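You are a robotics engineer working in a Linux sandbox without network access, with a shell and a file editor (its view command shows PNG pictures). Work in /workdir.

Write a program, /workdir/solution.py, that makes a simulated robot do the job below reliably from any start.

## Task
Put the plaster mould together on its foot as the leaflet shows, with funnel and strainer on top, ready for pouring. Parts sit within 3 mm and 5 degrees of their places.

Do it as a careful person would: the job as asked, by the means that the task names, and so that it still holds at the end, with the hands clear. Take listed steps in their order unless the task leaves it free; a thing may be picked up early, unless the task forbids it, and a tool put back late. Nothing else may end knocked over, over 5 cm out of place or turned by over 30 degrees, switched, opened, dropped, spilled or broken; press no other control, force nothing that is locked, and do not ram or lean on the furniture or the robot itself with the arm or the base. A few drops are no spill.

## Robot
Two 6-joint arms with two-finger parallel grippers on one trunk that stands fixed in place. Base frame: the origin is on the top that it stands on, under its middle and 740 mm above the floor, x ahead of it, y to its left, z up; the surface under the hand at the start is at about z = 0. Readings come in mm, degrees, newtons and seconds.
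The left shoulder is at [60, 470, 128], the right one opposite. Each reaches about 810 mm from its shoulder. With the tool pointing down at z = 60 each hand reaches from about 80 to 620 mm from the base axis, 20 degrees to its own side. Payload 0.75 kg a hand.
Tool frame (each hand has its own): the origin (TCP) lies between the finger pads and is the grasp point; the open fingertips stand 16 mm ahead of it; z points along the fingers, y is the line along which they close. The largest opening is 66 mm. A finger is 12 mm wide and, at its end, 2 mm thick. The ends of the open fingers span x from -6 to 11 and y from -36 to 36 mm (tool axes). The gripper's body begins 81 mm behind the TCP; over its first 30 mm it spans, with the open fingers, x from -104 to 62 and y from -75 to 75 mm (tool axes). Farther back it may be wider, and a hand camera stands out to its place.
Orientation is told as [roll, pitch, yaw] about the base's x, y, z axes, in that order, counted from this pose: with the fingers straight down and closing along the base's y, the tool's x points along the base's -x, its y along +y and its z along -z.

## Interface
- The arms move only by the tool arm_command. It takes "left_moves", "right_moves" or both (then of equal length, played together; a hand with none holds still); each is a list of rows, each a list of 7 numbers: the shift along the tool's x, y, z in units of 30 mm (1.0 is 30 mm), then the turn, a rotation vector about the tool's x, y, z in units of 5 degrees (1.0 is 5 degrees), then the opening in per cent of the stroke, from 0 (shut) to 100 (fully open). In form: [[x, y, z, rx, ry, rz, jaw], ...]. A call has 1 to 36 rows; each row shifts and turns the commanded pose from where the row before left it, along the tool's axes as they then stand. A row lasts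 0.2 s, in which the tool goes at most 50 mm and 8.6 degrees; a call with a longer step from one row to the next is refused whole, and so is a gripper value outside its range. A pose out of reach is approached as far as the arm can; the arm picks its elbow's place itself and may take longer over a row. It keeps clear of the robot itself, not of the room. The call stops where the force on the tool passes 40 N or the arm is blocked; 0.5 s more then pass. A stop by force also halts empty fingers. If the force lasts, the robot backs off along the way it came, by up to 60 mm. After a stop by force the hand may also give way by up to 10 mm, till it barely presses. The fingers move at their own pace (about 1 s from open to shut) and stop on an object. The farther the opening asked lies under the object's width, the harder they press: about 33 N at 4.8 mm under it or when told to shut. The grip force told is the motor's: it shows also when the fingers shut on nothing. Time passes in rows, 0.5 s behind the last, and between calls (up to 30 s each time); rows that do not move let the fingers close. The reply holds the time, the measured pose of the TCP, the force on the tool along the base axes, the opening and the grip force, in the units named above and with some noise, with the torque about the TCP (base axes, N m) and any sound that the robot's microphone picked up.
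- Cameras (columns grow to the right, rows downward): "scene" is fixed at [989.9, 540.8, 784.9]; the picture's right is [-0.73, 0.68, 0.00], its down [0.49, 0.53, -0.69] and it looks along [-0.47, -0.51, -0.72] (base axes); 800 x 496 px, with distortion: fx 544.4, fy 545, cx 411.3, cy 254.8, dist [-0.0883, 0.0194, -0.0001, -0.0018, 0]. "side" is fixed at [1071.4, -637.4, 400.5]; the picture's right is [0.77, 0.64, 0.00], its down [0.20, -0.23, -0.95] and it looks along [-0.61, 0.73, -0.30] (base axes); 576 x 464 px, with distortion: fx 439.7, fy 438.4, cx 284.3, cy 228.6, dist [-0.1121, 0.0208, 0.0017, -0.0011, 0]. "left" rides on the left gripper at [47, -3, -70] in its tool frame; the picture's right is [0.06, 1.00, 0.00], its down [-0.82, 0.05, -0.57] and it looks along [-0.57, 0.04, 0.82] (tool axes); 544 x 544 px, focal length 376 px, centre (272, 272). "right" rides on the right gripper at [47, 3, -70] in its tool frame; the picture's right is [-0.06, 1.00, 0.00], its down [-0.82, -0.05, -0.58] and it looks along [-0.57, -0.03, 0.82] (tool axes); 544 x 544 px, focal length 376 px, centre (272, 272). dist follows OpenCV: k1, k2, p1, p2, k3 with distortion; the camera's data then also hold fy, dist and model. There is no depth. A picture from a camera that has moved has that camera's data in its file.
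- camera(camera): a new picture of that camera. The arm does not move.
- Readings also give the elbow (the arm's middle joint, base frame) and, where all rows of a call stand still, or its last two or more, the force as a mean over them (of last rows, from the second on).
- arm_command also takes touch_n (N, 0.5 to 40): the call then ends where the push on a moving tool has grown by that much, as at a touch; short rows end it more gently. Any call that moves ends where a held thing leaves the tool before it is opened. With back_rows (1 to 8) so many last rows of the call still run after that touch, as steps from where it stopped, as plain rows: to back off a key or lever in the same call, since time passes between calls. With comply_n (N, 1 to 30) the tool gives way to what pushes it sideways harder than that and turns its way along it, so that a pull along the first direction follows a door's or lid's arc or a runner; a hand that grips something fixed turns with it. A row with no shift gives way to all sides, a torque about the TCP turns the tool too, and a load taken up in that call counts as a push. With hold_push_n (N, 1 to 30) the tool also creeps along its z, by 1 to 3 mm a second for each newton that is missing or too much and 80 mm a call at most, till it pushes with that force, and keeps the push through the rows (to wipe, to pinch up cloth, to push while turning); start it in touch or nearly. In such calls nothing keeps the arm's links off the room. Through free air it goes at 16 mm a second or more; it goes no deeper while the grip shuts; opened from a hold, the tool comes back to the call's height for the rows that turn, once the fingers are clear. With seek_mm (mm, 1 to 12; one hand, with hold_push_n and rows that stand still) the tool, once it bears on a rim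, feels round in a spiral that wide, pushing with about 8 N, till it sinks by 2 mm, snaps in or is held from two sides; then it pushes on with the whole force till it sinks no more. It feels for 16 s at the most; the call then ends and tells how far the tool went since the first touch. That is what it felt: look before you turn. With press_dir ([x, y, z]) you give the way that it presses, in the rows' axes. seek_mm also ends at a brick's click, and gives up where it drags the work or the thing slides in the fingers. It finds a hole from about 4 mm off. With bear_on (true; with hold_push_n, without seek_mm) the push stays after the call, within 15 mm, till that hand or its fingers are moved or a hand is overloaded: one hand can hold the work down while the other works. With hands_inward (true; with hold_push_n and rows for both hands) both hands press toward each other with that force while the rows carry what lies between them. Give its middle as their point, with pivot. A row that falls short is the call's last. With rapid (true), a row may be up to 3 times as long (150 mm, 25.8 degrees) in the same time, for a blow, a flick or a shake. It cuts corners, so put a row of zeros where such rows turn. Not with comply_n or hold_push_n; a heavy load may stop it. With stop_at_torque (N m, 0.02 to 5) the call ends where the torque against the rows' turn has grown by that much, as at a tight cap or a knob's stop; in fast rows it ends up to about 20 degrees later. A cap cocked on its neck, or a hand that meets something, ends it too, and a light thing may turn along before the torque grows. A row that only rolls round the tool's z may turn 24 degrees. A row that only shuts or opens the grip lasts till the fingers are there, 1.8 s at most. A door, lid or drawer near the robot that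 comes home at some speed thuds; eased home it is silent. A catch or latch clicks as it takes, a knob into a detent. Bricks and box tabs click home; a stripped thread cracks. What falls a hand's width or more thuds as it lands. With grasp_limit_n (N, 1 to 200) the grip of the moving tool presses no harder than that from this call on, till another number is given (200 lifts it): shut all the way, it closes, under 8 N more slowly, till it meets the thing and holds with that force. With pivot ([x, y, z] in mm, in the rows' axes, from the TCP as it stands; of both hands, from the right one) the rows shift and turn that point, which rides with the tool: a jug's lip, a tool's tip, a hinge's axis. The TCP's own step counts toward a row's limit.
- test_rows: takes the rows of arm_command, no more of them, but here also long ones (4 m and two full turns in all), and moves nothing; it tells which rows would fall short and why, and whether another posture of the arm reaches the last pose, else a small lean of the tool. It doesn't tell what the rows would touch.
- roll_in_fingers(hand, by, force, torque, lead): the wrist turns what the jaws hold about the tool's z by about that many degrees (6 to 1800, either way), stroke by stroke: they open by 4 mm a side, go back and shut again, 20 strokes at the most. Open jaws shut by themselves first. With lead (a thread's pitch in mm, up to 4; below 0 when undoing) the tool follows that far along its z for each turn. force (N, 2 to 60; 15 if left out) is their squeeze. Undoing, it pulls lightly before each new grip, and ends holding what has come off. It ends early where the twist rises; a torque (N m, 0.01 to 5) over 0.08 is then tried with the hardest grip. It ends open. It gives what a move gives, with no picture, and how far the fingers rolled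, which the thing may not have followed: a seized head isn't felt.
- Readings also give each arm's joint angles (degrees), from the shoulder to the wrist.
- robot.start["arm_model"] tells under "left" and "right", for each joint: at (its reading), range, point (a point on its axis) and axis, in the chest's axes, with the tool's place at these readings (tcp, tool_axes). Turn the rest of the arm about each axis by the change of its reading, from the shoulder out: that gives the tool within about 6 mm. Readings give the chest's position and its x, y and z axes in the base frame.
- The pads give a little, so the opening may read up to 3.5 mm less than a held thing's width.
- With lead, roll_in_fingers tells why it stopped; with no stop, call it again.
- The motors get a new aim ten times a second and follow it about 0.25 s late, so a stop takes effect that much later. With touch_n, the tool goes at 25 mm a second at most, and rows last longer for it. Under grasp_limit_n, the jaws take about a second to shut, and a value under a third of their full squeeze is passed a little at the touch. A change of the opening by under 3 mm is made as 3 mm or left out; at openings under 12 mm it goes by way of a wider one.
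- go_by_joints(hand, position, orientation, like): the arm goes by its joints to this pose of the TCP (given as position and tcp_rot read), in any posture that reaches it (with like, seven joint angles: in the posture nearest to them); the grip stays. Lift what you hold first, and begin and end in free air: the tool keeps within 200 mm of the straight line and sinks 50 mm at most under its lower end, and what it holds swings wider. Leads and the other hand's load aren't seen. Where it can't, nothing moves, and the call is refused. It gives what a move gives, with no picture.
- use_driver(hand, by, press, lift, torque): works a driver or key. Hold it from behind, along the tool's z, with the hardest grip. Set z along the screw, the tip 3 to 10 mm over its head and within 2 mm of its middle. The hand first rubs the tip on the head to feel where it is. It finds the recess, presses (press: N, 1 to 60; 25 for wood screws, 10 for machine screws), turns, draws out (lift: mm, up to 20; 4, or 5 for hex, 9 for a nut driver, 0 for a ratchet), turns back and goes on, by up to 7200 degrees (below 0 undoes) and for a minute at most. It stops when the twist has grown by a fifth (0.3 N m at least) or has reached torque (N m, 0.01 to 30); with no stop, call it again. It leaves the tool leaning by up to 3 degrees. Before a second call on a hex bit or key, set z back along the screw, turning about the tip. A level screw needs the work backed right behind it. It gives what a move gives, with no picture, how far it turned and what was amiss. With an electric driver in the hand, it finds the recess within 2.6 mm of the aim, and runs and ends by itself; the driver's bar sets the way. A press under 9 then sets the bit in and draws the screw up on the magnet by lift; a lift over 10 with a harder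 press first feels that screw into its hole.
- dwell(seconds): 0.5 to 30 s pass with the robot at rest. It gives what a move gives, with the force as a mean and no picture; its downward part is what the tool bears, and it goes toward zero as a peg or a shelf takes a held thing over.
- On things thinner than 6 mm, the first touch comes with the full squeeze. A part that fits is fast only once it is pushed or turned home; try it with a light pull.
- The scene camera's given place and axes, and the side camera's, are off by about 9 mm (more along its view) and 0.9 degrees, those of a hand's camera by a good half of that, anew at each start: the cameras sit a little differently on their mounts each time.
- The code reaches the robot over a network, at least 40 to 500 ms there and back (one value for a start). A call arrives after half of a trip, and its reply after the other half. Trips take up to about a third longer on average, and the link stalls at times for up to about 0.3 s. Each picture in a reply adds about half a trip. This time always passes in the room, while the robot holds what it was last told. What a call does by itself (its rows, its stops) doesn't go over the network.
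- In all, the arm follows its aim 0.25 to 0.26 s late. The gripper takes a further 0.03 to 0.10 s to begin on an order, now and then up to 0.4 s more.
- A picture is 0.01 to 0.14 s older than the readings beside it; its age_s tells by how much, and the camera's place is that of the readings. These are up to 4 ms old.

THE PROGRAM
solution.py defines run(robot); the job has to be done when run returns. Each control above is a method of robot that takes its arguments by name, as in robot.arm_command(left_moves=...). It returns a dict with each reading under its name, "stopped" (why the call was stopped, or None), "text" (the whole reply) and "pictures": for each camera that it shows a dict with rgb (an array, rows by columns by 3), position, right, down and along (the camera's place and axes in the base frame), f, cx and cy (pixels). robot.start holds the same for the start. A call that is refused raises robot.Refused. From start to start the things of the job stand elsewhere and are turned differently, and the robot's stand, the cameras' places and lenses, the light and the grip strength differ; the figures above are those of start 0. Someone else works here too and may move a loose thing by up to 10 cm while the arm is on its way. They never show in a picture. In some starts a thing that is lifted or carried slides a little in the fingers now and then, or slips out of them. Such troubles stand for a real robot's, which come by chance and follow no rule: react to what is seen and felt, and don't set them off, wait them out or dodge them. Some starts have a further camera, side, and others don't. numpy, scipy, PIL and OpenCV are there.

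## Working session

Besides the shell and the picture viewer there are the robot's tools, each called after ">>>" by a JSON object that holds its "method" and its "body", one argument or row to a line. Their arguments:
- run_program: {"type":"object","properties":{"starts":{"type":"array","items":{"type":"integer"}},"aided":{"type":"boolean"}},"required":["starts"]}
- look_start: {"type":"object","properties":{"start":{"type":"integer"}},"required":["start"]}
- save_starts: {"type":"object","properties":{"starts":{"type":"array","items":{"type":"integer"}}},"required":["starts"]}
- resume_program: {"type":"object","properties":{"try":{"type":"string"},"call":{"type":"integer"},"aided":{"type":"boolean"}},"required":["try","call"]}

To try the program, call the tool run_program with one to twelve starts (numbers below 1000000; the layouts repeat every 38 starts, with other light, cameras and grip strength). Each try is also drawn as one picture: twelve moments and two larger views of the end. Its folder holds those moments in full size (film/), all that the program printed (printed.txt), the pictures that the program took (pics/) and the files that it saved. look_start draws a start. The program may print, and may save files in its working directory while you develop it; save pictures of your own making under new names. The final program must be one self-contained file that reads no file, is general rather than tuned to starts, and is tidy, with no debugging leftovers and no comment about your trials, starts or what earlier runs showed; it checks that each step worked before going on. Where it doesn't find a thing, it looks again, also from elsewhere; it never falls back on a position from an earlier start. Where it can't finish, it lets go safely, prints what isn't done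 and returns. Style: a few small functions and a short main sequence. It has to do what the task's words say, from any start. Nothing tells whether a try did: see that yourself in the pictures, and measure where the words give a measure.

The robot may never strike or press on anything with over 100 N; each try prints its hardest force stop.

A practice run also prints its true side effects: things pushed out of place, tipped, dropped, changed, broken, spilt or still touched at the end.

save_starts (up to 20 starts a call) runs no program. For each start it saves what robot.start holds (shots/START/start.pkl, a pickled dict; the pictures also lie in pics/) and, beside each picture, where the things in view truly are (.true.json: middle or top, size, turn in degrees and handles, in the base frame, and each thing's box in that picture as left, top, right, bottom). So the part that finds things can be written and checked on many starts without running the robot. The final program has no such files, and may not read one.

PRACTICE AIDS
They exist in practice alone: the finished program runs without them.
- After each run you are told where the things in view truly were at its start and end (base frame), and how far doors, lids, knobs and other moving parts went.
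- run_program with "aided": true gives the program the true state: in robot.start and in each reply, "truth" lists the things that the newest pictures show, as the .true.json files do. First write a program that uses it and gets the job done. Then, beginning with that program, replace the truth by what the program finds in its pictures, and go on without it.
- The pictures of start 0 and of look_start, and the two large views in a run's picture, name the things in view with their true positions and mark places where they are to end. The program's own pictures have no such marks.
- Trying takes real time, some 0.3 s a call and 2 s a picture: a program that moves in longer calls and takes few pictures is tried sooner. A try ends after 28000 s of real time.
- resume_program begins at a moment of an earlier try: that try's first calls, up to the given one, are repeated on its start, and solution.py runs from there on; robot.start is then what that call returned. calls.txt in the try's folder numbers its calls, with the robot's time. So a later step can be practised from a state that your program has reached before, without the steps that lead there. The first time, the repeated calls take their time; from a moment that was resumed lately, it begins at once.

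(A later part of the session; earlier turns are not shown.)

```bash
cd /workdir && python3 -c "
import json,glob,os
for s in range(38):
    T={}
    L=[]
    for c in ['scene','side','left','right']:
        f=f'shots/{s}/pics/000_{c}.true.json'
        if os.path.exists(f):
            for t in json.load(open(f))['things']:
                k=(t['name'],tuple(t['centre']))
                if k not in T: T[k]=t
    print('START',s, 'side' if os.path.exists(f'shots/{s}/pics/000_side.png') else '')
    for k,t in T.items():
        print('   ',t['name'],t['centre'],t['size'],t['yaw'],t['tilt'],t['foot_top_z'], {k:v for k,v in t.items() if k not in ('name','centre','size','yaw','tilt','foot_top_z','box')})
" | head -330
```

```text
START 0 side
    mould foot [470.0, 40.0, 15.0] [132.0, 132.0, 30.0] 90.0 0 [0.0, 30.0] {}
    mould wall [586.0, -317.0, 55.0] [76.0, 50.0, 90.0] -174.0 0 [10.0, 100.0] {}
    mould wall [497.0, -199.0, 55.0] [76.0, 50.0, 90.0] -170.0 0 [10.0, 100.0] {}
    mould wall [394.0, -297.0, 55.0] [76.0, 50.0, 90.0] 50.0 0 [10.0, 100.0] {}
    mould hoop [590.0, 295.0, 19.0] [146.0, 102.0, 18.0] 100.0 0 [10.0, 28.0] {}
    pouring collar [510.0, 400.0, 25.0] [58.0, 58.0, 30.0] 90.0 0 [10.0, 41.0] {}
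    slip funnel [460.0, 275.0, 42.0] [82.0, 82.0, 64.0] 180.0 180 [10.0, 74.0] {}
    slip strainer [380.0, 391.0, 21.0] [138.0, 86.0, 21.0] -11.0 0 [10.0, 31.0] {}
    mould leaflet [164.0, 66.0, 133.0] [420.0, 193.0, 265.0] 91.0 0 [0.0, 265.0] {}
    mould wall board [495.0, -250.0, 5.0] [240.0, 320.0, 10.0] 90.0 0 [0.0, 10.0] {}
    mould fittings board [495.0, 330.0, 5.0] [240.0, 320.0, 10.0] 90.0 0 [0.0, 10.0] {}
START 1 side
    mould foot [470.0, 90.0, 15.0] [132.0, 132.0, 30.0] 90.0 0 [0.0, 30.0] {}
    mould wall [520.0, -300.0, 55.0] [76.0, 50.0, 90.0] 70.0 0 [10.0, 100.0] {}
    mould wall [497.0, -149.0, 55.0] [76.0, 50.0, 90.0] -170.0 0 [10.0, 100.0] {}
    mould wall [394.0, -247.0, 55.0] [76.0, 50.0, 90.0] 50.0 0 [10.0, 100.0] {}
    mould hoop [590.0, 345.0, 19.0] [146.0, 102.0, 18.0] 100.0 0 [10.0, 28.0] {}
    pouring collar [510.0, 450.0, 25.0] [58.0, 58.0, 30.0] 90.0 0 [10.0, 41.0] {}
    slip funnel [460.0, 325.0, 42.0] [82.0, 82.0, 64.0] 180.0 180 [10.0, 74.0] {}
    slip strainer [328.0, 452.0, 19.0] [138.0, 86.0, 21.0] 111.0 21 [-15.0, 52.0] {}
    mould leaflet [170.0, 103.0, 133.0] [420.0, 193.0, 265.0] 91.0 0 [0.0, 265.0] {}
    mould wall board [495.0, -200.0, 5.0] [240.0, 320.0, 10.0] 90.0 0 [0.0, 10.0] {}
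    mould fittings board [495.0, 380.0, 5.0] [240.0, 320.0, 10.0] 90.0 0 [0.0, 10.0] {}
START 2 side
    mould foot [470.0, 40.0, 15.0] [132.0, 132.0, 30.0] 90.0 0 [0.0, 30.0] {}
    mould wall [563.0, -345.0, 55.0] [76.0, 50.0, 90.0] 55.0 0 [10.0, 100.0] {}
    mould wall [497.0, -199.0, 55.0] [76.0, 50.0, 90.0] -170.0 0 [10.0, 100.0] {}
    mould wall [394.0, -297.0, 55.0] [76.0, 50.0, 90.0] 50.0 0 [10.0, 100.0] {}
    mould hoop [590.0, 295.0, 19.0] [146.0, 102.0, 18.0] 100.0 0 [10.0, 28.0] {}
    pouring collar [510.0, 400.0, 25.0] [58.0, 58.0, 30.0] 90.0 0 [10.0, 41.0] {}
    slip funnel [460.0, 275.0, 42.0] [82.0, 82.0, 64.0] 180.0 180 [10.0, 74.0] {}
    slip strainer [330.0, 422.0, 19.0] [138.0, 86.0, 21.0] 100.0 19 [-8.0, 47.0] {}
    mould fittings board [495.0, 330.0, 5.0] [240.0, 320.0, 10.0] 90.0 0 [0.0, 10.0] {}
    mould leaflet [160.0, 51.0, 133.0] [420.0, 193.0, 265.0] 91.0 0 [0.0, 265.0] {}
    mould wall board [495.0, -250.0, 5.0] [240.0, 320.0, 10.0] 90.0 0 [0.0, 10.0] {}
START 3 side
    mould foot [473.0, -58.0, 15.0] [132.0, 132.0, 30.0] 90.0 0 [0.0, 30.0] {}
    mould wall [591.0, -402.0, 55.0] [76.0, 50.0, 90.0] 105.0 0 [10.0, 100.0] {}
    mould wall [497.0, -299.0, 55.0] [76.0, 50.0, 90.0] -170.0 0 [10.0, 100.0] {}
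    mould wall [394.0, -397.0, 55.0] [76.0, 50.0, 90.0] 50.0 0 [10.0, 100.0] {}
    mould hoop [590.0, 195.0, 19.0] [146.0, 102.0, 18.0] 100.0 0 [10.0, 28.0] {}
    pouring collar [510.0, 300.0, 25.0] [58.0, 58.0, 30.0] 90.0 0 [10.0, 41.0] {}
    slip funnel [460.0, 175.0, 42.0] [82.0, 82.0, 64.0] 180.0 180 [10.0, 74.0] {}
    slip strainer [352.0, 280.0, 21.0] [138.0, 86.0, 21.0] 93.0 0 [10.0, 31.0] {}
    mould leaflet [171.0, -40.0, 133.0] [420.0, 193.0, 265.0] 90.0 0 [0.0, 265.0] {}
    mould fittings board [495.0, 230.0, 5.0] [240.0, 320.0, 10.0] 90.0 0 [0.0, 10.0] {}
    mould wall board [495.0, -350.0, 5.0] [240.0, 320.0, 10.0] 90.0 0 [0.0, 10.0] {}
START 4 side
    mould foot [470.0, -10.0, 15.0] [132.0, 132.0, 30.0] 90.0 0 [0.0, 30.0] {}
    mould wall [591.0, -352.0, 55.0] [76.0, 50.0, 90.0] 105.0 0 [10.0, 100.0] {}
    mould wall [497.0, -249.0, 55.0] [76.0, 50.0, 90.0] -170.0 0 [10.0, 100.0] {}
    mould wall [394.0, -347.0, 55.0] [76.0, 50.0, 90.0] 50.0 0 [10.0, 100.0] {}
    mould hoop [613.0, 382.0, 19.0] [146.0, 102.0, 18.0] 90.0 9 [-4.0, 41.0] {}
    pouring collar [510.0, 350.0, 25.0] [58.0, 58.0, 30.0] 90.0 0 [10.0, 41.0] {}
    slip funnel [460.0, 225.0, 42.0] [82.0, 82.0, 64.0] 180.0 180 [10.0, 74.0] {}
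    slip strainer [353.0, 412.0, 18.0] [138.0, 86.0, 21.0] 64.0 16 [-15.0, 50.0] {}
    mould leaflet [161.0, 12.0, 133.0] [420.0, 193.0, 265.0] 91.0 0 [0.0, 265.0] {}
    mould fittings board [495.0, 280.0, 5.0] [240.0, 320.0, 10.0] 90.0 0 [0.0, 10.0] {}
    mould wall board [495.0, -300.0, 5.0] [240.0, 320.0, 10.0] 90.0 0 [0.0, 10.0] {}
START 5 side
    mould foot [470.0, -10.0, 15.0] [132.0, 132.0, 30.0] 90.0 0 [0.0, 30.0] {}
    mould wall [564.0, -402.0, 55.0] [76.0, 50.0, 90.0] -56.0 0 [10.0, 100.0] {}
    mould wall [497.0, -249.0, 55.0] [76.0, 50.0, 90.0] -170.0 0 [10.0, 100.0] {}
    mould wall [394.0, -347.0, 55.0] [76.0, 50.0, 90.0] 50.0 0 [10.0, 100.0] {}
    mould hoop [590.0, 245.0, 19.0] [146.0, 102.0, 18.0] 100.0 0 [10.0, 28.0] {}
    pouring collar [510.0, 350.0, 25.0] [58.0, 58.0, 30.0] 90.0 0 [10.0, 41.0] {}
    slip funnel [460.0, 225.0, 42.0] [82.0, 82.0, 64.0] 180.0 180 [10.0, 74.0] {}
    slip strainer [290.0, 334.0, 12.0] [138.0, 86.0, 21.0] 123.0 11 [-14.0, 38.0] {}
    mould leaflet [163.0, 16.0, 133.0] [420.0, 193.0, 265.0] 89.0 0 [0.0, 265.0] {}
    mould wall board [495.0, -300.0, 5.0] [240.0, 320.0, 10.0] 90.0 0 [0.0, 10.0] {}
    mould fittings board [495.0, 280.0, 5.0] [240.0, 320.0, 10.0] 90.0 0 [0.0, 10.0] {}
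START 6 side
    mould foot [470.0, -10.0, 15.0] [132.0, 132.0, 30.0] 90.0 0 [0.0, 30.0] {}
    mould wall [520.0, -392.0, 55.0] [76.0, 50.0, 90.0] 77.0 0 [10.0, 100.0] {}
    mould wall [503.0, -256.0, 55.0] [76.0, 50.0, 90.0] -171.0 0 [10.0, 100.0] {}
    mould wall [399.0, -352.0, 55.0] [76.0, 50.0, 90.0] 49.0 0 [10.0, 100.0] {}
    mould hoop [590.0, 245.0, 19.0] [146.0, 102.0, 18.0] 100.0 0 [10.0, 28.0] {}
    pouring collar [510.0, 350.0, 25.0] [58.0, 58.0, 30.0] 90.0 0 [10.0, 41.0] {}
    slip funnel [460.0, 225.0, 42.0] [82.0, 82.0, 64.0] 180.0 180 [10.0, 74.0] {}
    slip strainer [379.0, 400.0, 21.0] [138.0, 86.0, 21.0] -28.0 13 [-5.0, 47.0] {}
    mould leaflet [183.0, 10.0, 133.0] [420.0, 193.0, 265.0] 89.0 0 [0.0, 265.0] {}
    mould fittings board [495.0, 280.0, 5.0] [240.0, 320.0, 10.0] 90.0 0 [0.0, 10.0] {}
    mould wall board [500.0, -307.0, 5.0] [240.0, 320.0, 10.0] 89.0 0 [0.0, 10.0] {}
START 7 side
    mould foot [470.0, -10.0, 15.0] [132.0, 132.0, 30.0] 90.0 0 [0.0, 30.0] {}
    mould wall [518.0, -381.0, 55.0] [76.0, 50.0, 90.0] -157.0 0 [10.0, 100.0] {}
    mould wall [497.0, -249.0, 55.0] [76.0, 50.0, 90.0] -170.0 0 [10.0, 100.0] {}
    mould wall [394.0, -347.0, 55.0] [76.0, 50.0, 90.0] 50.0 0 [10.0, 100.0] {}
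    mould hoop [590.0, 245.0, 19.0] [146.0, 102.0, 18.0] 100.0 0 [10.0, 28.0] {}
    pouring collar [510.0, 350.0, 25.0] [58.0, 58.0, 30.0] 90.0 0 [10.0, 41.0] {}
    slip funnel [460.0, 225.0, 42.0] [82.0, 82.0, 64.0] 180.0 180 [10.0, 74.0] {}
    slip strainer [360.0, 423.0, 15.0] [138.0, 86.0, 21.0] 92.0 13 [-11.0, 42.0] {}
    mould leaflet [163.0, 6.0, 133.0] [420.0, 193.0, 265.0] 91.0 0 [0.0, 265.0] {}
    mould fittings board [495.0, 280.0, 5.0] [240.0, 320.0, 10.0] 90.0 0 [0.0, 10.0] {}
    mould wall board [495.0, -300.0, 5.0] [240.0, 320.0, 10.0] 90.0 0 [0.0, 10.0] {}
START 8 side
    mould foot [470.0, -10.0, 15.0] [132.0, 132.0, 30.0] 90.0 0 [0.0, 30.0] {}
    mould wall [514.0, -399.0, 55.0] [76.0, 50.0, 90.0] -17.0 0 [10.0, 100.0] {}
    mould wall [497.0, -249.0, 55.0] [76.0, 50.0, 90.0] -170.0 0 [10.0, 100.0] {}
    mould wall [394.0, -347.0, 55.0] [76.0, 50.0, 90.0] 50.0 0 [10.0, 100.0] {}
    mould hoop [590.0, 245.0, 19.0] [146.0, 102.0, 18.0] 100.0 0 [10.0, 28.0] {}
    pouring collar [510.0, 350.0, 25.0] [58.0, 58.0, 30.0] 90.0 0 [10.0, 41.0] {}
    slip funnel [460.0, 225.0, 42.0] [82.0, 82.0, 64.0] 180.0 180 [10.0, 74.0] {}
    slip strainer [386.0, 376.0, 21.0] [138.0, 86.0, 21.0] 141.0 0 [10.0, 31.0] {}
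    mould leaflet [190.0, -10.0, 133.0] [420.0, 193.0, 265.0] 90.0 0 [0.0, 265.0] {}
    mould fittings board [495.0, 280.0, 5.0] [240.0, 320.0, 10.0] 90.0 0 [0.0, 10.0] {}
    mould wall board [495.0, -300.0, 5.0] [240.0, 320.0, 10.0] 90.0 0 [0.0, 10.0] {}
START 9 side
    mould foot [470.0, -10.0, 15.0] [132.0, 132.0, 30.0] 90.0 0 [0.0, 30.0] {}
    mould wall [519.0, -390.0, 55.0] [76.0, 50.0, 90.0] -102.0 0 [10.0, 100.0] {}
    mould wall [497.0, -249.0, 55.0] [76.0, 50.0, 90.0] -170.0 0 [10.0, 100.0] {}
    mould wall [394.0, -347.0, 55.0] [76.0, 50.0, 90.0] 50.0 0 [10.0, 100.0] {}
    mould hoop [591.0, 247.0, 19.0] [146.0, 102.0, 18.0] 101.0 0 [10.0, 28.0] {}
    pouring collar [510.0, 351.0, 25.0] [58.0, 58.0, 30.0] 91.0 0 [10.0, 41.0] {}
    slip funnel [461.0, 226.0, 42.0] [82.0, 82.0, 64.0] -179.0 180 [10.0, 74.0] {}
    slip strainer [340.0, 358.0, 21.0] [138.0, 86.0, 21.0] -98.0 0 [10.0, 31.0] {}
    mould leaflet [170.0, -6.0, 133.0] [420.0, 193.0, 265.0] 88.0 0 [0.0, 265.0] {}
    mould fittings board [495.0, 281.0, 5.0] [240.0, 320.0, 10.0] 91.0 0 [0.0, 10.0] {}
    mould wall board [495.0, -300.0, 5.0] [240.0, 320.0, 10.0] 90.0 0 [0.0, 10.0] {}
START 10 side
    mould foot [470.0, -10.0, 15.0] [132.0, 132.0, 30.0] 90.0 0 [0.0, 30.0] {}
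    mould wall [591.0, -352.0, 55.0] [76.0, 50.0, 90.0] 105.0 0 [10.0, 100.0] {}
    mould wall [497.0, -249.0, 55.0] [76.0, 50.0, 90.0] -170.0 0 [10.0, 100.0] {}
    mould wall [394.0, -347.0, 55.0] [76.0, 50.0, 90.0] 50.0 0 [10.0, 100.0] {}
    mould hoop [590.0, 245.0, 19.0] [146.0, 102.0, 18.0] 100.0 0 [10.0, 28.0] {}
    pouring collar [510.0, 350.0, 25.0] [58.0, 58.0, 30.0] 90.0 0 [10.0, 41.0] {}
    slip funnel [460.0, 225.0, 42.0] [82.0, 82.0, 64.0] 180.0 180 [10.0, 74.0] {}
    slip strainer [370.0, 402.0, 21.0] [138.0, 86.0, 21.0] 66.0 0 [10.0, 31.0] {}
    mould leaflet [171.0, -2.0, 133.0] [420.0, 193.0, 265.0] 88.0 0 [0.0, 265.0] {}
    mould fittings board [495.0, 280.0, 5.0] [240.0, 320.0, 10.0] 90.0 0 [0.0, 10.0] {}
    mould wall board [495.0, -300.0, 5.0] [240.0, 320.0, 10.0] 90.0 0 [0.0, 10.0] {}
START 11 side
    mould foot [470.0, -60.0, 15.0] [132.0, 132.0, 30.0] 90.0 0 [0.0, 30.0] {}
    mould wall [594.0, -437.0, 55.0] [76.0, 50.0, 90.0] -137.0 0 [10.0, 100.0] {}
    mould wall [497.0, -299.0, 55.0] [76.0, 50.0, 90.0] -170.0 0 [10.0, 100.0] {}
    mould wall [394.0, -397.0, 55.0] [76.0, 50.0, 90.0] 50.0 0 [10.0, 100.0] {}
    mould hoop [590.0, 195.0, 19.0] [146.0, 102.0, 18.0] 100.0 0 [10.0, 28.0] {}
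    pouring collar [510.0, 300.0, 25.0] [58.0, 58.0, 30.0] 90.0 0 [10.0, 41.0] {}
    slip funnel [460.0, 175.0, 42.0] [82.0, 82.0, 64.0] 180.0 180 [10.0, 74.0] {}
    slip strainer [329.0, 326.0, 21.0] [138.0, 86.0, 21.0] -173.0 0 [10.0, 31.0] {}
    mould leaflet [179.0, -56.0, 133.0] [420.0, 193.0, 265.0] 92.0 0 [0.0, 265.0] {}
    mould fittings board [495.0, 230.0, 5.0] [240.0, 320.0, 10.0] 90.0 0 [0.0, 10.0] {}
    mould wall board [495.0, -350.0, 5.0] [240.0, 320.0, 10.0] 90.0 0 [0.0, 10.0] {}
START 12 side
    mould foot [470.0, -10.0, 15.0] [132.0, 132.0, 30.0] 90.0 0 [0.0, 30.0] {}
    mould wall [560.0, -392.0, 55.0] [76.0, 50.0, 90.0] 163.0 0 [10.0, 100.0] {}
    mould wall [497.0, -249.0, 55.0] [76.0, 50.0, 90.0] -170.0 0 [10.0, 100.0] {}
    mould wall [394.0, -347.0, 55.0] [76.0, 50.0, 90.0] 50.0 0 [10.0, 100.0] {}
    mould hoop [590.0, 245.0, 19.0] [146.0, 102.0, 18.0] 100.0 0 [10.0, 28.0] {}
    pouring collar [510.0, 350.0, 25.0] [58.0, 58.0, 30.0] 90.0 0 [10.0, 41.0] {}
    slip funnel [460.0, 225.0, 42.0] [82.0, 82.0, 64.0] 180.0 180 [10.0, 74.0] {}
    slip strainer [354.0, 315.0, 21.0] [138.0, 86.0, 21.0] 97.0 0 [10.0, 31.0] {}
    mould leaflet [190.0, -10.0, 133.0] [420.0, 193.0, 265.0] 90.0 0 [0.0, 265.0] {}
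    mould fittings board [495.0, 280.0, 5.0] [240.0, 320.0, 10.0] 90.0 0 [0.0, 10.0] {}
    mould wall board [495.0, -300.0, 5.0] [240.0, 320.0, 10.0] 90.0 0 [0.0, 10.0] {}
START 13 side
    mould foot [470.0, -10.0, 15.0] [132.0, 132.0, 30.0] 90.0 0 [0.0, 30.0] {}
    mould wall [576.0, -403.0, 55.0] [76.0, 50.0, 90.0] -155.0 0 [10.0, 100.0] {}
    mould wall [504.0, -258.0, 55.0] [76.0, 50.0, 90.0] -171.0 0 [10.0, 100.0] {}
    mould wall [399.0, -353.0, 55.0] [76.0, 50.0, 90.0] 49.0 0 [10.0, 100.0] {}
    mould hoop [590.0, 245.0, 19.0] [146.0, 102.0, 18.0] 100.0 0 [10.0, 28.0] {}
    pouring collar [510.0, 350.0, 25.0] [58.0, 58.0, 30.0] 90.0 0 [10.0, 41.0] {}
    slip funnel [460.0, 225.0, 42.0] [82.0, 82.0, 64.0] 180.0 180 [10.0, 74.0] {}
    slip strainer [347.0, 387.0, 21.0] [138.0, 86.0, 21.0] 53.0 0 [10.0, 31.0] {}
    mould leaflet [161.0, 4.0, 133.0] [420.0, 193.0, 265.0] 88.0 0 [0.0, 265.0] {}
    mould fittings board [495.0, 280.0, 5.0] [240.0, 320.0, 10.0] 90.0 0 [0.0, 10.0] {}
    mould wall board [501.0, -309.0, 5.0] [240.0, 320.0, 10.0] 89.0 0 [0.0, 10.0] {}
START 14 side
    mould foot [470.0, -10.0, 15.0] [132.0, 132.0, 30.0] 90.0 0 [0.0, 30.0] {}
    mould wall [541.0, -406.0, 55.0] [76.0, 50.0, 90.0] -169.0 0 [10.0, 100.0] {}
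    mould wall [502.0, -252.0, 55.0] [76.0, 50.0, 90.0] -170.0 0 [10.0, 100.0] {}
    mould wall [399.0, -349.0, 55.0] [76.0, 50.0, 90.0] 50.0 0 [10.0, 100.0] {}
    mould hoop [590.0, 245.0, 19.0] [146.0, 102.0, 18.0] 100.0 0 [10.0, 28.0] {}
    pouring collar [510.0, 350.0, 25.0] [58.0, 58.0, 30.0] 90.0 0 [10.0, 41.0] {}
    slip funnel [460.0, 225.0, 42.0] [82.0, 82.0, 64.0] -180.0 180 [10.0, 74.0] {}
    slip strainer [315.0, 329.0, 16.0] [138.0, 86.0, 21.0] 159.0 14 [-14.0, 45.0] {}
    mould leaflet [178.0, 19.0, 133.0] [420.0, 193.0, 265.0] 88.0 0 [0.0, 265.0] {}
    mould fittings board [495.0, 280.0, 5.0] [240.0, 320.0, 10.0] 90.0 0 [0.0, 10.0] {}
    mould wall board [500.0, -302.0, 5.0] [240.0, 320.0, 10.0] 90.0 0 [0.0, 10.0] {}
START 15 side
    mould foot [470.0, -10.0, 15.0] [132.0, 132.0, 30.0] 90.0 0 [0.0, 30.0] {}
    mould wall [611.0, -397.0, 55.0] [76.0, 50.0, 90.0] -134.0 0 [10.0, 100.0] {}
    mould wall [497.0, -249.0, 55.0] [76.0, 50.0, 90.0] -170.0 0 [10.0, 100.0] {}
    mould wall [394.0, -347.0, 55.0] [76.0, 50.0, 90.0] 50.0 0 [10.0, 100.0] {}
    mould hoop [632.0, 336.0, 19.0] [146.0, 102.0, 18.0] 117.0 0 [10.0, 28.0] {}
    pouring collar [510.0, 350.0, 25.0] [58.0, 58.0, 30.0] 90.0 0 [10.0, 41.0] {}
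    slip funnel [460.0, 225.0, 42.0] [82.0, 82.0, 64.0] 180.0 180 [10.0, 74.0] {}
    slip strainer [298.0, 362.0, 13.0] [138.0, 86.0, 21.0] 173.0 11 [-12.0, 38.0] {}
    mould leaflet [176.0, -4.0, 133.0] [420.0, 193.0, 265.0] 91.0 0 [0.0, 265.0] {}
    mould fittings board [495.0, 280.0, 5.0] [240.0, 320.0, 10.0] 90.0 0 [0.0, 10.0] {}
    mould wall board [495.0, -300.0, 5.0] [240.0, 320.0, 10.0] 90.0 0 [0.0, 10.0] {}
START 16 side
    mould foot [470.0, -10.0, 15.0] [132.0, 132.0, 30.0] 90.0 0 [0.0, 30.0] {}
    mould wall [558.0, -479.0, 21.0] [76.0, 50.0, 90.0] 159.0 90 [-20.0, 62.0] {}
    mould wall [497.0, -249.0, 55.0] [76.0, 50.0, 90.0] -170.0 0 [10.0, 100.0] {}
    mould wall [394.0, -347.0, 55.0] [76.0, 50.0, 90.0] 50.0 0 [10.0, 100.0] {}
    mould hoop [590.0, 245.0, 19.0] [146.0, 102.0, 18.0] 100.0 0 [10.0, 28.0] {}
    pouring collar [510.0, 350.0, 25.0] [58.0, 58.0, 30.0] 90.0 0 [10.0, 41.0] {}
    slip funnel [460.0, 225.0, 42.0] [82.0, 82.0, 64.0] 180.0 180 [10.0, 74.0] {}
    slip strainer [384.0, 372.0, 21.0] [138.0, 86.0, 21.0] 65.0 0 [10.0, 31.0] {}
    mould leaflet [173.0, -4.0, 133.0] [420.0, 193.0, 265.0] 90.0 0 [0.0, 265.0] {}
    mould fittings board [495.0, 280.0, 5.0] [240.0, 320.0, 10.0] 90.0 0 [0.0, 10.0] {}
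    mould wall board [495.0, -300.0, 5.0] [240.0, 320.0, 10.0] 90.0 0 [0.0, 10.0] {}
START 17 side
    mould foot [470.0, -10.0, 15.0] [132.0, 132.0, 30.0] 90.0 0 [0.0, 30.0] {}
    mould wall [591.0, -352.0, 55.0] [76.0, 50.0, 90.0] 105.0 0 [10.0, 100.0] {}
    mould wall [497.0, -249.0, 55.0] [76.0, 50.0, 90.0] -170.0 0 [10.0, 100.0] {}
    mould wall [394.0, -347.0, 55.0] [76.0, 50.0, 90.0] 50.0 0 [10.0, 100.0] {}
    mould hoop [592.0, 249.0, 19.0] [146.0, 102.0, 18.0] 98.0 0 [10.0, 28.0] {}
    pouring collar [515.0, 356.0, 25.0] [58.0, 58.0, 30.0] 88.0 0 [10.0, 41.0] {}
    slip funnel [461.0, 233.0, 42.0] [82.0, 82.0, 64.0] 178.0 180 [10.0, 74.0] {}
    slip strainer [366.0, 419.0, 19.0] [138.0, 86.0, 21.0] -104.0 9 [-3.0, 41.0] {}
    mould leaflet [176.0, 3.0, 133.0] [420.0, 193.0, 265.0] 89.0 0 [0.0, 265.0] {}
    mould fittings board [498.0, 287.0, 5.0] [240.0, 320.0, 10.0] 88.0 0 [0.0, 10.0] {}
    mould wall board [495.0, -300.0, 5.0] [240.0, 320.0, 10.0] 90.0 0 [0.0, 10.0] {}
START 18 side
    mould foot [470.0, 90.0, 15.0] [132.0, 132.0, 30.0] 90.0 0 [0.0, 30.0] {}
    mould wall [606.0, -303.0, 55.0] [76.0, 50.0, 90.0] 53.0 0 [10.0, 100.0] {}
    mould wall [510.0, -299.0, 55.0] [76.0, 50.0, 90.0] 78.0 0 [10.0, 100.0] {}
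    mould wall [394.0, -247.0, 55.0] [76.0, 50.0, 90.0] 50.0 0 [10.0, 100.0] {}
    mould hoop [590.0, 345.0, 19.0] [146.0, 102.0, 18.0] 100.0 0 [10.0, 28.0] {}
    pouring collar [510.0, 450.0, 25.0] [58.0, 58.0, 30.0] 90.0 0 [10.0, 41.0] {}
    slip funnel [460.0, 325.0, 42.0] [82.0, 82.0, 64.0] 180.0 180 [10.0, 74.0] {}
    slip strainer [332.0, 497.0, 21.0] [138.0, 86.0, 21.0] 115.0 0 [10.0, 31.0] {}
    mould leaflet [190.0, 90.0, 133.0] [420.0, 193.0, 265.0] 90.0 0 [0.0, 265.0] {}
    mould wall board [495.0, -200.0, 5.0] [240.0, 320.0, 10.0] 90.0 0 [0.0, 10.0] {}
    mould fittings board [495.0, 380.0, 5.0] [240.0, 320.0, 10.0] 90.0 0 [0.0, 10.0] {}
START 19 side
    mould foot [473.0, -13.0, 15.0] [132.0, 132.0, 30.0] 91.0 0 [0.0, 30.0] {}
    mould wall [576.0, -484.0, 20.0] [76.0, 50.0, 90.0] 24.0 89 [-22.0, 61.0] {}
    mould wall [497.0, -249.0, 55.0] [76.0, 50.0, 90.0] -170.0 0 [10.0, 100.0] {}
    mould wall [394.0, -347.0, 55.0] [76.0, 50.0, 90.0] 50.0 0 [10.0, 100.0] {}
    mould hoop [619.0, 355.0, 19.0] [146.0, 102.0, 18.0] 82.0 0 [10.0, 28.0] {}
    pouring collar [510.0, 350.0, 25.0] [58.0, 58.0, 30.0] 90.0 0 [10.0, 41.0] {}
    slip funnel [460.0, 225.0, 42.0] [82.0, 82.0, 64.0] 180.0 180 [10.0, 74.0] {}
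    slip strainer [404.0, 365.0, 21.0] [138.0, 86.0, 21.0] 93.0 0 [10.0, 31.0] {}
    mould leaflet [169.0, 16.0, 133.0] [420.0, 193.0, 265.0] 92.0 0 [0.0, 265.0] {}
    mould fittings board [495.0, 280.0, 5.0] [240.0, 320.0, 10.0] 90.0 0 [0.0, 10.0] {}
    mould wall board [495.0, -300.0, 5.0] [240.0, 320.0, 10.0] 90.0 0 [0.0, 10.0] {}
START 20 side
    mould foot [470.0, -10.0, 15.0] [132.0, 132.0, 30.0] 90.0 0 [0.0, 30.0] {}
    mould wall [537.0, -401.0, 55.0] [76.0, 50.0, 90.0] -175.0 0 [10.0, 100.0] {}
    mould wall [497.0, -249.0, 55.0] [76.0, 50.0, 90.0] -170.0 0 [10.0, 100.0] {}
    mould wall [394.0, -347.0, 55.0] [76.0, 50.0, 90.0] 50.0 0 [10.0, 100.0] {}
    mould hoop [590.0, 245.0, 19.0] [146.0, 102.0, 18.0] 100.0 0 [10.0, 28.0] {}
    pouring collar [510.0, 350.0, 25.0] [58.0, 58.0, 30.0] 90.0 0 [10.0, 41.0] {}
    slip funnel [460.0, 225.0, 42.0] [82.0, 82.0, 64.0] 180.0 180 [10.0, 74.0] {}
    slip strainer [357.0, 384.0, 21.0] [138.0, 86.0, 21.0] 93.0 0 [10.0, 31.0] {}
    mould leaflet [178.0, 17.0, 133.0] [420.0, 193.0, 265.0] 92.0 0 [0.0, 265.0] {}
    mould wall board [495.0, -300.0, 5.0] [240.0, 320.0, 10.0] 90.0 0 [0.0, 10.0] {}
    mould fittings board [495.0, 280.0, 5.0] [240.0, 320.0, 10.0] 90.0 0 [0.0, 10.0] {}
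START 21 side
    mould foot [470.0, -10.0, 15.0] [132.0, 132.0, 30.0] 90.0 0 [0.0, 30.0] {}
    mould wall [597.0, -407.0, 55.0] [76.0, 50.0, 90.0] -159.0 0 [10.0, 100.0] {}
    mould wall [497.0, -249.0, 55.0] [76.0, 50.0, 90.0] -170.0 0 [10.0, 100.0] {}
    mould wall [394.0, -347.0, 55.0] [76.0, 50.0, 90.0] 50.0 0 [10.0, 100.0] {}
    mould hoop [590.0, 245.0, 19.0] [146.0, 102.0, 18.0] 100.0 0 [10.0, 28.0] {}
    pouring collar [510.0, 350.0, 25.0] [58.0, 58.0, 30.0] 90.0 0 [10.0, 41.0] {}
    slip funnel [460.0, 225.0, 42.0] [82.0, 82.0, 64.0] 180.0 180 [10.0, 74.0] {}
    slip strainer [359.0, 358.0, 21.0] [138.0, 86.0, 21.0] 176.0 0 [10.0, 31.0] {}
    mould leaflet [183.0, -9.0, 133.0] [420.0, 193.0, 265.0] 89.0 0 [0.0, 265.0] {}
    mould wall board [495.0, -300.0, 5.0] [240.0, 320.0, 10.0] 90.0 0 [0.0, 10.0] {}
    mould fittings board [495.0, 280.0, 5.0] [240.0, 320.0, 10.0] 90.0 0 [0.0, 10.0] {}
START 22 side
    mould foot [470.0, -10.0, 15.0] [132.0, 132.0, 30.0] 90.0 0 [0.0, 30.0] {}
    mould wall [520.0, -416.0, 55.0] [76.0, 50.0, 90.0] 176.0 0 [10.0, 100.0] {}
    mould wall [500.0, -255.0, 55.0] [76.0, 50.0, 90.0] -170.0 0 [10.0, 100.0] {}
    mould wall [397.0, -353.0, 55.0] [76.0, 50.0, 90.0] 50.0 0 [10.0, 100.0] {}
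    mould hoop [590.0, 245.0, 19.0] [146.0, 102.0, 18.0] 100.0 0 [10.0, 28.0] {}
    pouring collar [510.0, 350.0, 25.0] [58.0, 58.0, 30.0] 90.0 0 [10.0, 41.0] {}
    slip funnel [460.0, 225.0, 42.0] [82.0, 82.0, 64.0] 180.0 180 [10.0, 74.0] {}
    slip strainer [354.0, 397.0, 21.0] [138.0, 86.0, 21.0] 52.0 0 [10.0, 31.0] {}
    mould leaflet [183.0, -4.0, 133.0] [420.0, 193.0, 265.0] 88.0 0 [0.0, 265.0] {}
    mould wall board [498.0, -306.0, 5.0] [240.0, 320.0, 10.0] 90.0 0 [0.0, 10.0] {}
    mould fittings board [495.0, 280.0, 5.0] [240.0, 320.0, 10.0] 90.0 0 [0.0, 10.0] {}
START 23 side
    mould foot [470.0, -10.0, 15.0] [132.0, 132.0, 30.0] 90.0 0 [0.0, 30.0] {}
    mould wall [548.0, -410.0, 55.0] [76.0, 50.0, 90.0] -137.0 0 [10.0, 100.0] {}
    mould wall [497.0, -249.0, 55.0] [76.0, 50.0, 90.0] -170.0 0 [10.0, 100.0] {}
    mould wall [394.0, -347.0, 55.0] [76.0, 50.0, 90.0] 50.0 0 [10.0, 100.0] {}
    mould hoop [635.0, 313.0, 19.0] [146.0, 102.0, 18.0] 4.0 0 [10.0, 28.0] {}
    pouring collar [510.0, 350.0, 25.0] [58.0, 58.0, 30.0] 90.0 0 [10.0, 41.0] {}
    slip funnel [460.0, 225.0, 42.0] [82.0, 82.0, 64.0] 180.0 180 [10.0, 74.0] {}
    slip strainer [336.0, 377.0, 21.0] [138.0, 86.0, 21.0] -158.0 0 [10.0, 31.0] {}
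    mould leaflet [184.0, -5.0, 133.0] [420.0, 193.0, 265.0] 91.0 0 [0.0, 265.0] {}
    mould fittings board [495.0, 280.0, 5.0] [240.0, 320.0, 10.0] 90.0 0 [0.0, 10.0] {}
    mould wall board [495.0, -300.0, 5.0] [240.0, 320.0, 10.0] 90.0 0 [0.0, 10.0] {}
START 24 side
    mould foot [470.0, 40.0, 15.0] [132.0, 132.0, 30.0] 90.0 0 [0.0, 30.0] {}
    mould wall [523.0, -327.0, 55.0] [76.0, 50.0, 90.0] 14.0 0 [10.0, 100.0] {}
    mould wall [497.0, -199.0, 55.0] [76.0, 50.0, 90.0] -170.0 0 [10.0, 100.0] {}
    mould wall [394.0, -297.0, 55.0] [76.0, 50.0, 90.0] 50.0 0 [10.0, 100.0] {}
    mould hoop [590.0, 295.0, 19.0] [146.0, 102.0, 18.0] 100.0 0 [10.0, 28.0] {}
    pouring collar [510.0, 400.0, 25.0] [58.0, 58.0, 30.0] 90.0 0 [10.0, 41.0] {}
    slip funnel [460.0, 275.0, 42.0] [82.0, 82.0, 64.0] 180.0 180 [10.0, 74.0] {}
    slip strainer [346.0, 451.0, 20.0] [138.0, 86.0, 21.0] -116.0 10 [-4.0, 45.0] {}
    mould fittings board [495.0, 330.0, 5.0] [240.0, 320.0, 10.0] 90.0 0 [0.0, 10.0] {}
    mould leaflet [181.0, 56.0, 133.0] [420.0, 193.0, 265.0] 89.0 0 [0.0, 265.0] {}
    mould wall board [495.0, -250.0, 5.0] [240.0, 320.0, 10.0] 90.0 0 [0.0, 10.0] {}
START 25 side
    mould foot [470.0, -60.0, 15.0] [132.0, 132.0, 30.0] 90.0 0 [0.0, 30.0] {}
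    mould wall [591.0, -402.0, 55.0] [76.0, 50.0, 90.0] 105.0 0 [10.0, 100.0] {}
    mould wall [497.0, -299.0, 55.0] [76.0, 50.0, 90.0] -170.0 0 [10.0, 100.0] {}
    mould wall [394.0, -397.0, 55.0] [76.0, 50.0, 90.0] 50.0 0 [10.0, 100.0] {}
    mould hoop [590.0, 195.0, 19.0] [146.0, 102.0, 18.0] 100.0 0 [10.0, 28.0] {}
    pouring collar [510.0, 300.0, 25.0] [58.0, 58.0, 30.0] 90.0 0 [10.0, 41.0] {}
    slip funnel [460.0, 175.0, 42.0] [82.0, 82.0, 64.0] 180.0 180 [10.0, 74.0] {}
    slip strainer [395.0, 364.0, 17.0] [138.0, 86.0, 21.0] 108.0 15 [-13.0, 48.0] {}
    mould leaflet [169.0, -41.0, 133.0] [420.0, 193.0, 265.0] 89.0 0 [0.0, 265.0] {}
    mould fittings board [495.0, 230.0, 5.0] [240.0, 320.0, 10.0] 90.0 0 [0.0, 10.0] {}
    mould wall board [495.0, -350.0, 5.0] [240.0, 320.0, 10.0] 90.0 0 [0.0, 10.0] {}
START 26 side
    mould foot [470.0, 90.0, 15.0] [132.0, 132.0, 30.0] 90.0 0 [0.0, 30.0] {}
    mould wall [569.0, -300.0, 55.0] [76.0, 50.0, 90.0] -94.0 0 [10.0, 100.0] {}
    mould wall [497.0, -149.0, 55.0] [76.0, 50.0, 90.0] -170.0 0 [10.0, 100.0] {}
    mould wall [394.0, -247.0, 55.0] [76.0, 50.0, 90.0] 50.0 0 [10.0, 100.0] {}
    mould hoop [590.0, 345.0, 19.0] [146.0, 102.0, 18.0] 100.0 0 [10.0, 28.0] {}
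    pouring collar [510.0, 450.0, 25.0] [58.0, 58.0, 30.0] 90.0 0 [10.0, 41.0] {}
    slip funnel [460.0, 325.0, 42.0] [82.0, 82.0, 64.0] 180.0 180 [10.0, 74.0] {}
    slip strainer [301.0, 432.0, 13.0] [138.0, 86.0, 21.0] -86.0 10 [-11.0, 37.0] {}
    mould leaflet [160.0, 112.0, 133.0] [420.0, 193.0, 265.0] 89.0 0 [0.0, 265.0] {}
    mould wall board [495.0, -200.0, 5.0] [240.0, 320.0, 10.0] 90.0 0 [0.0, 10.0] {}
    mould fittings board [495.0, 380.0, 5.0] [240.0, 320.0, 10.0] 90.0 0 [0.0, 10.0] {}
START 27 side
    mould foot [470.0, -10.0, 15.0] [132.0, 132.0, 30.0] 90.0 0 [0.0, 30.0] {}
    mould wall [563.0, -413.0, 55.0] [76.0, 50.0, 90.0] -165.0 0 [10.0, 100.0] {}
    mould wall [497.0, -249.0, 55.0] [76.0, 50.0, 90.0] -170.0 0 [10.0, 100.0] {}
    mould wall [394.0, -347.0, 55.0] [76.0, 50.0, 90.0] 50.0 0 [10.0, 100.0] {}
    mould hoop [590.0, 245.0, 19.0] [146.0, 102.0, 18.0] 100.0 0 [10.0, 28.0] {}Exception ignored on flushing sys.stdout:
BrokenPipeError: [Errno 32] Broken pipe
```

```bash
cd /workdir && mkdir -p v && python3 -c "
from PIL import Image
im=Image.open('shots/0/pics/000_scene.png').crop((420,35,700,290)); im=im.resize((im.width*5,im.height*5),Image.LANCZOS); im.save('v/leaf0.png')
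ims=[Image.open(f'shots/{s}/pics/000_scene.png') for s in range(1,7)]
W=Image.new('RGB',(1600,1500))
for i,m in enumerate(ims): W.paste(m,((i%2)*800,(i//2)*500))
W.save('v/m1.png')
"
```

```text
(no output)
```

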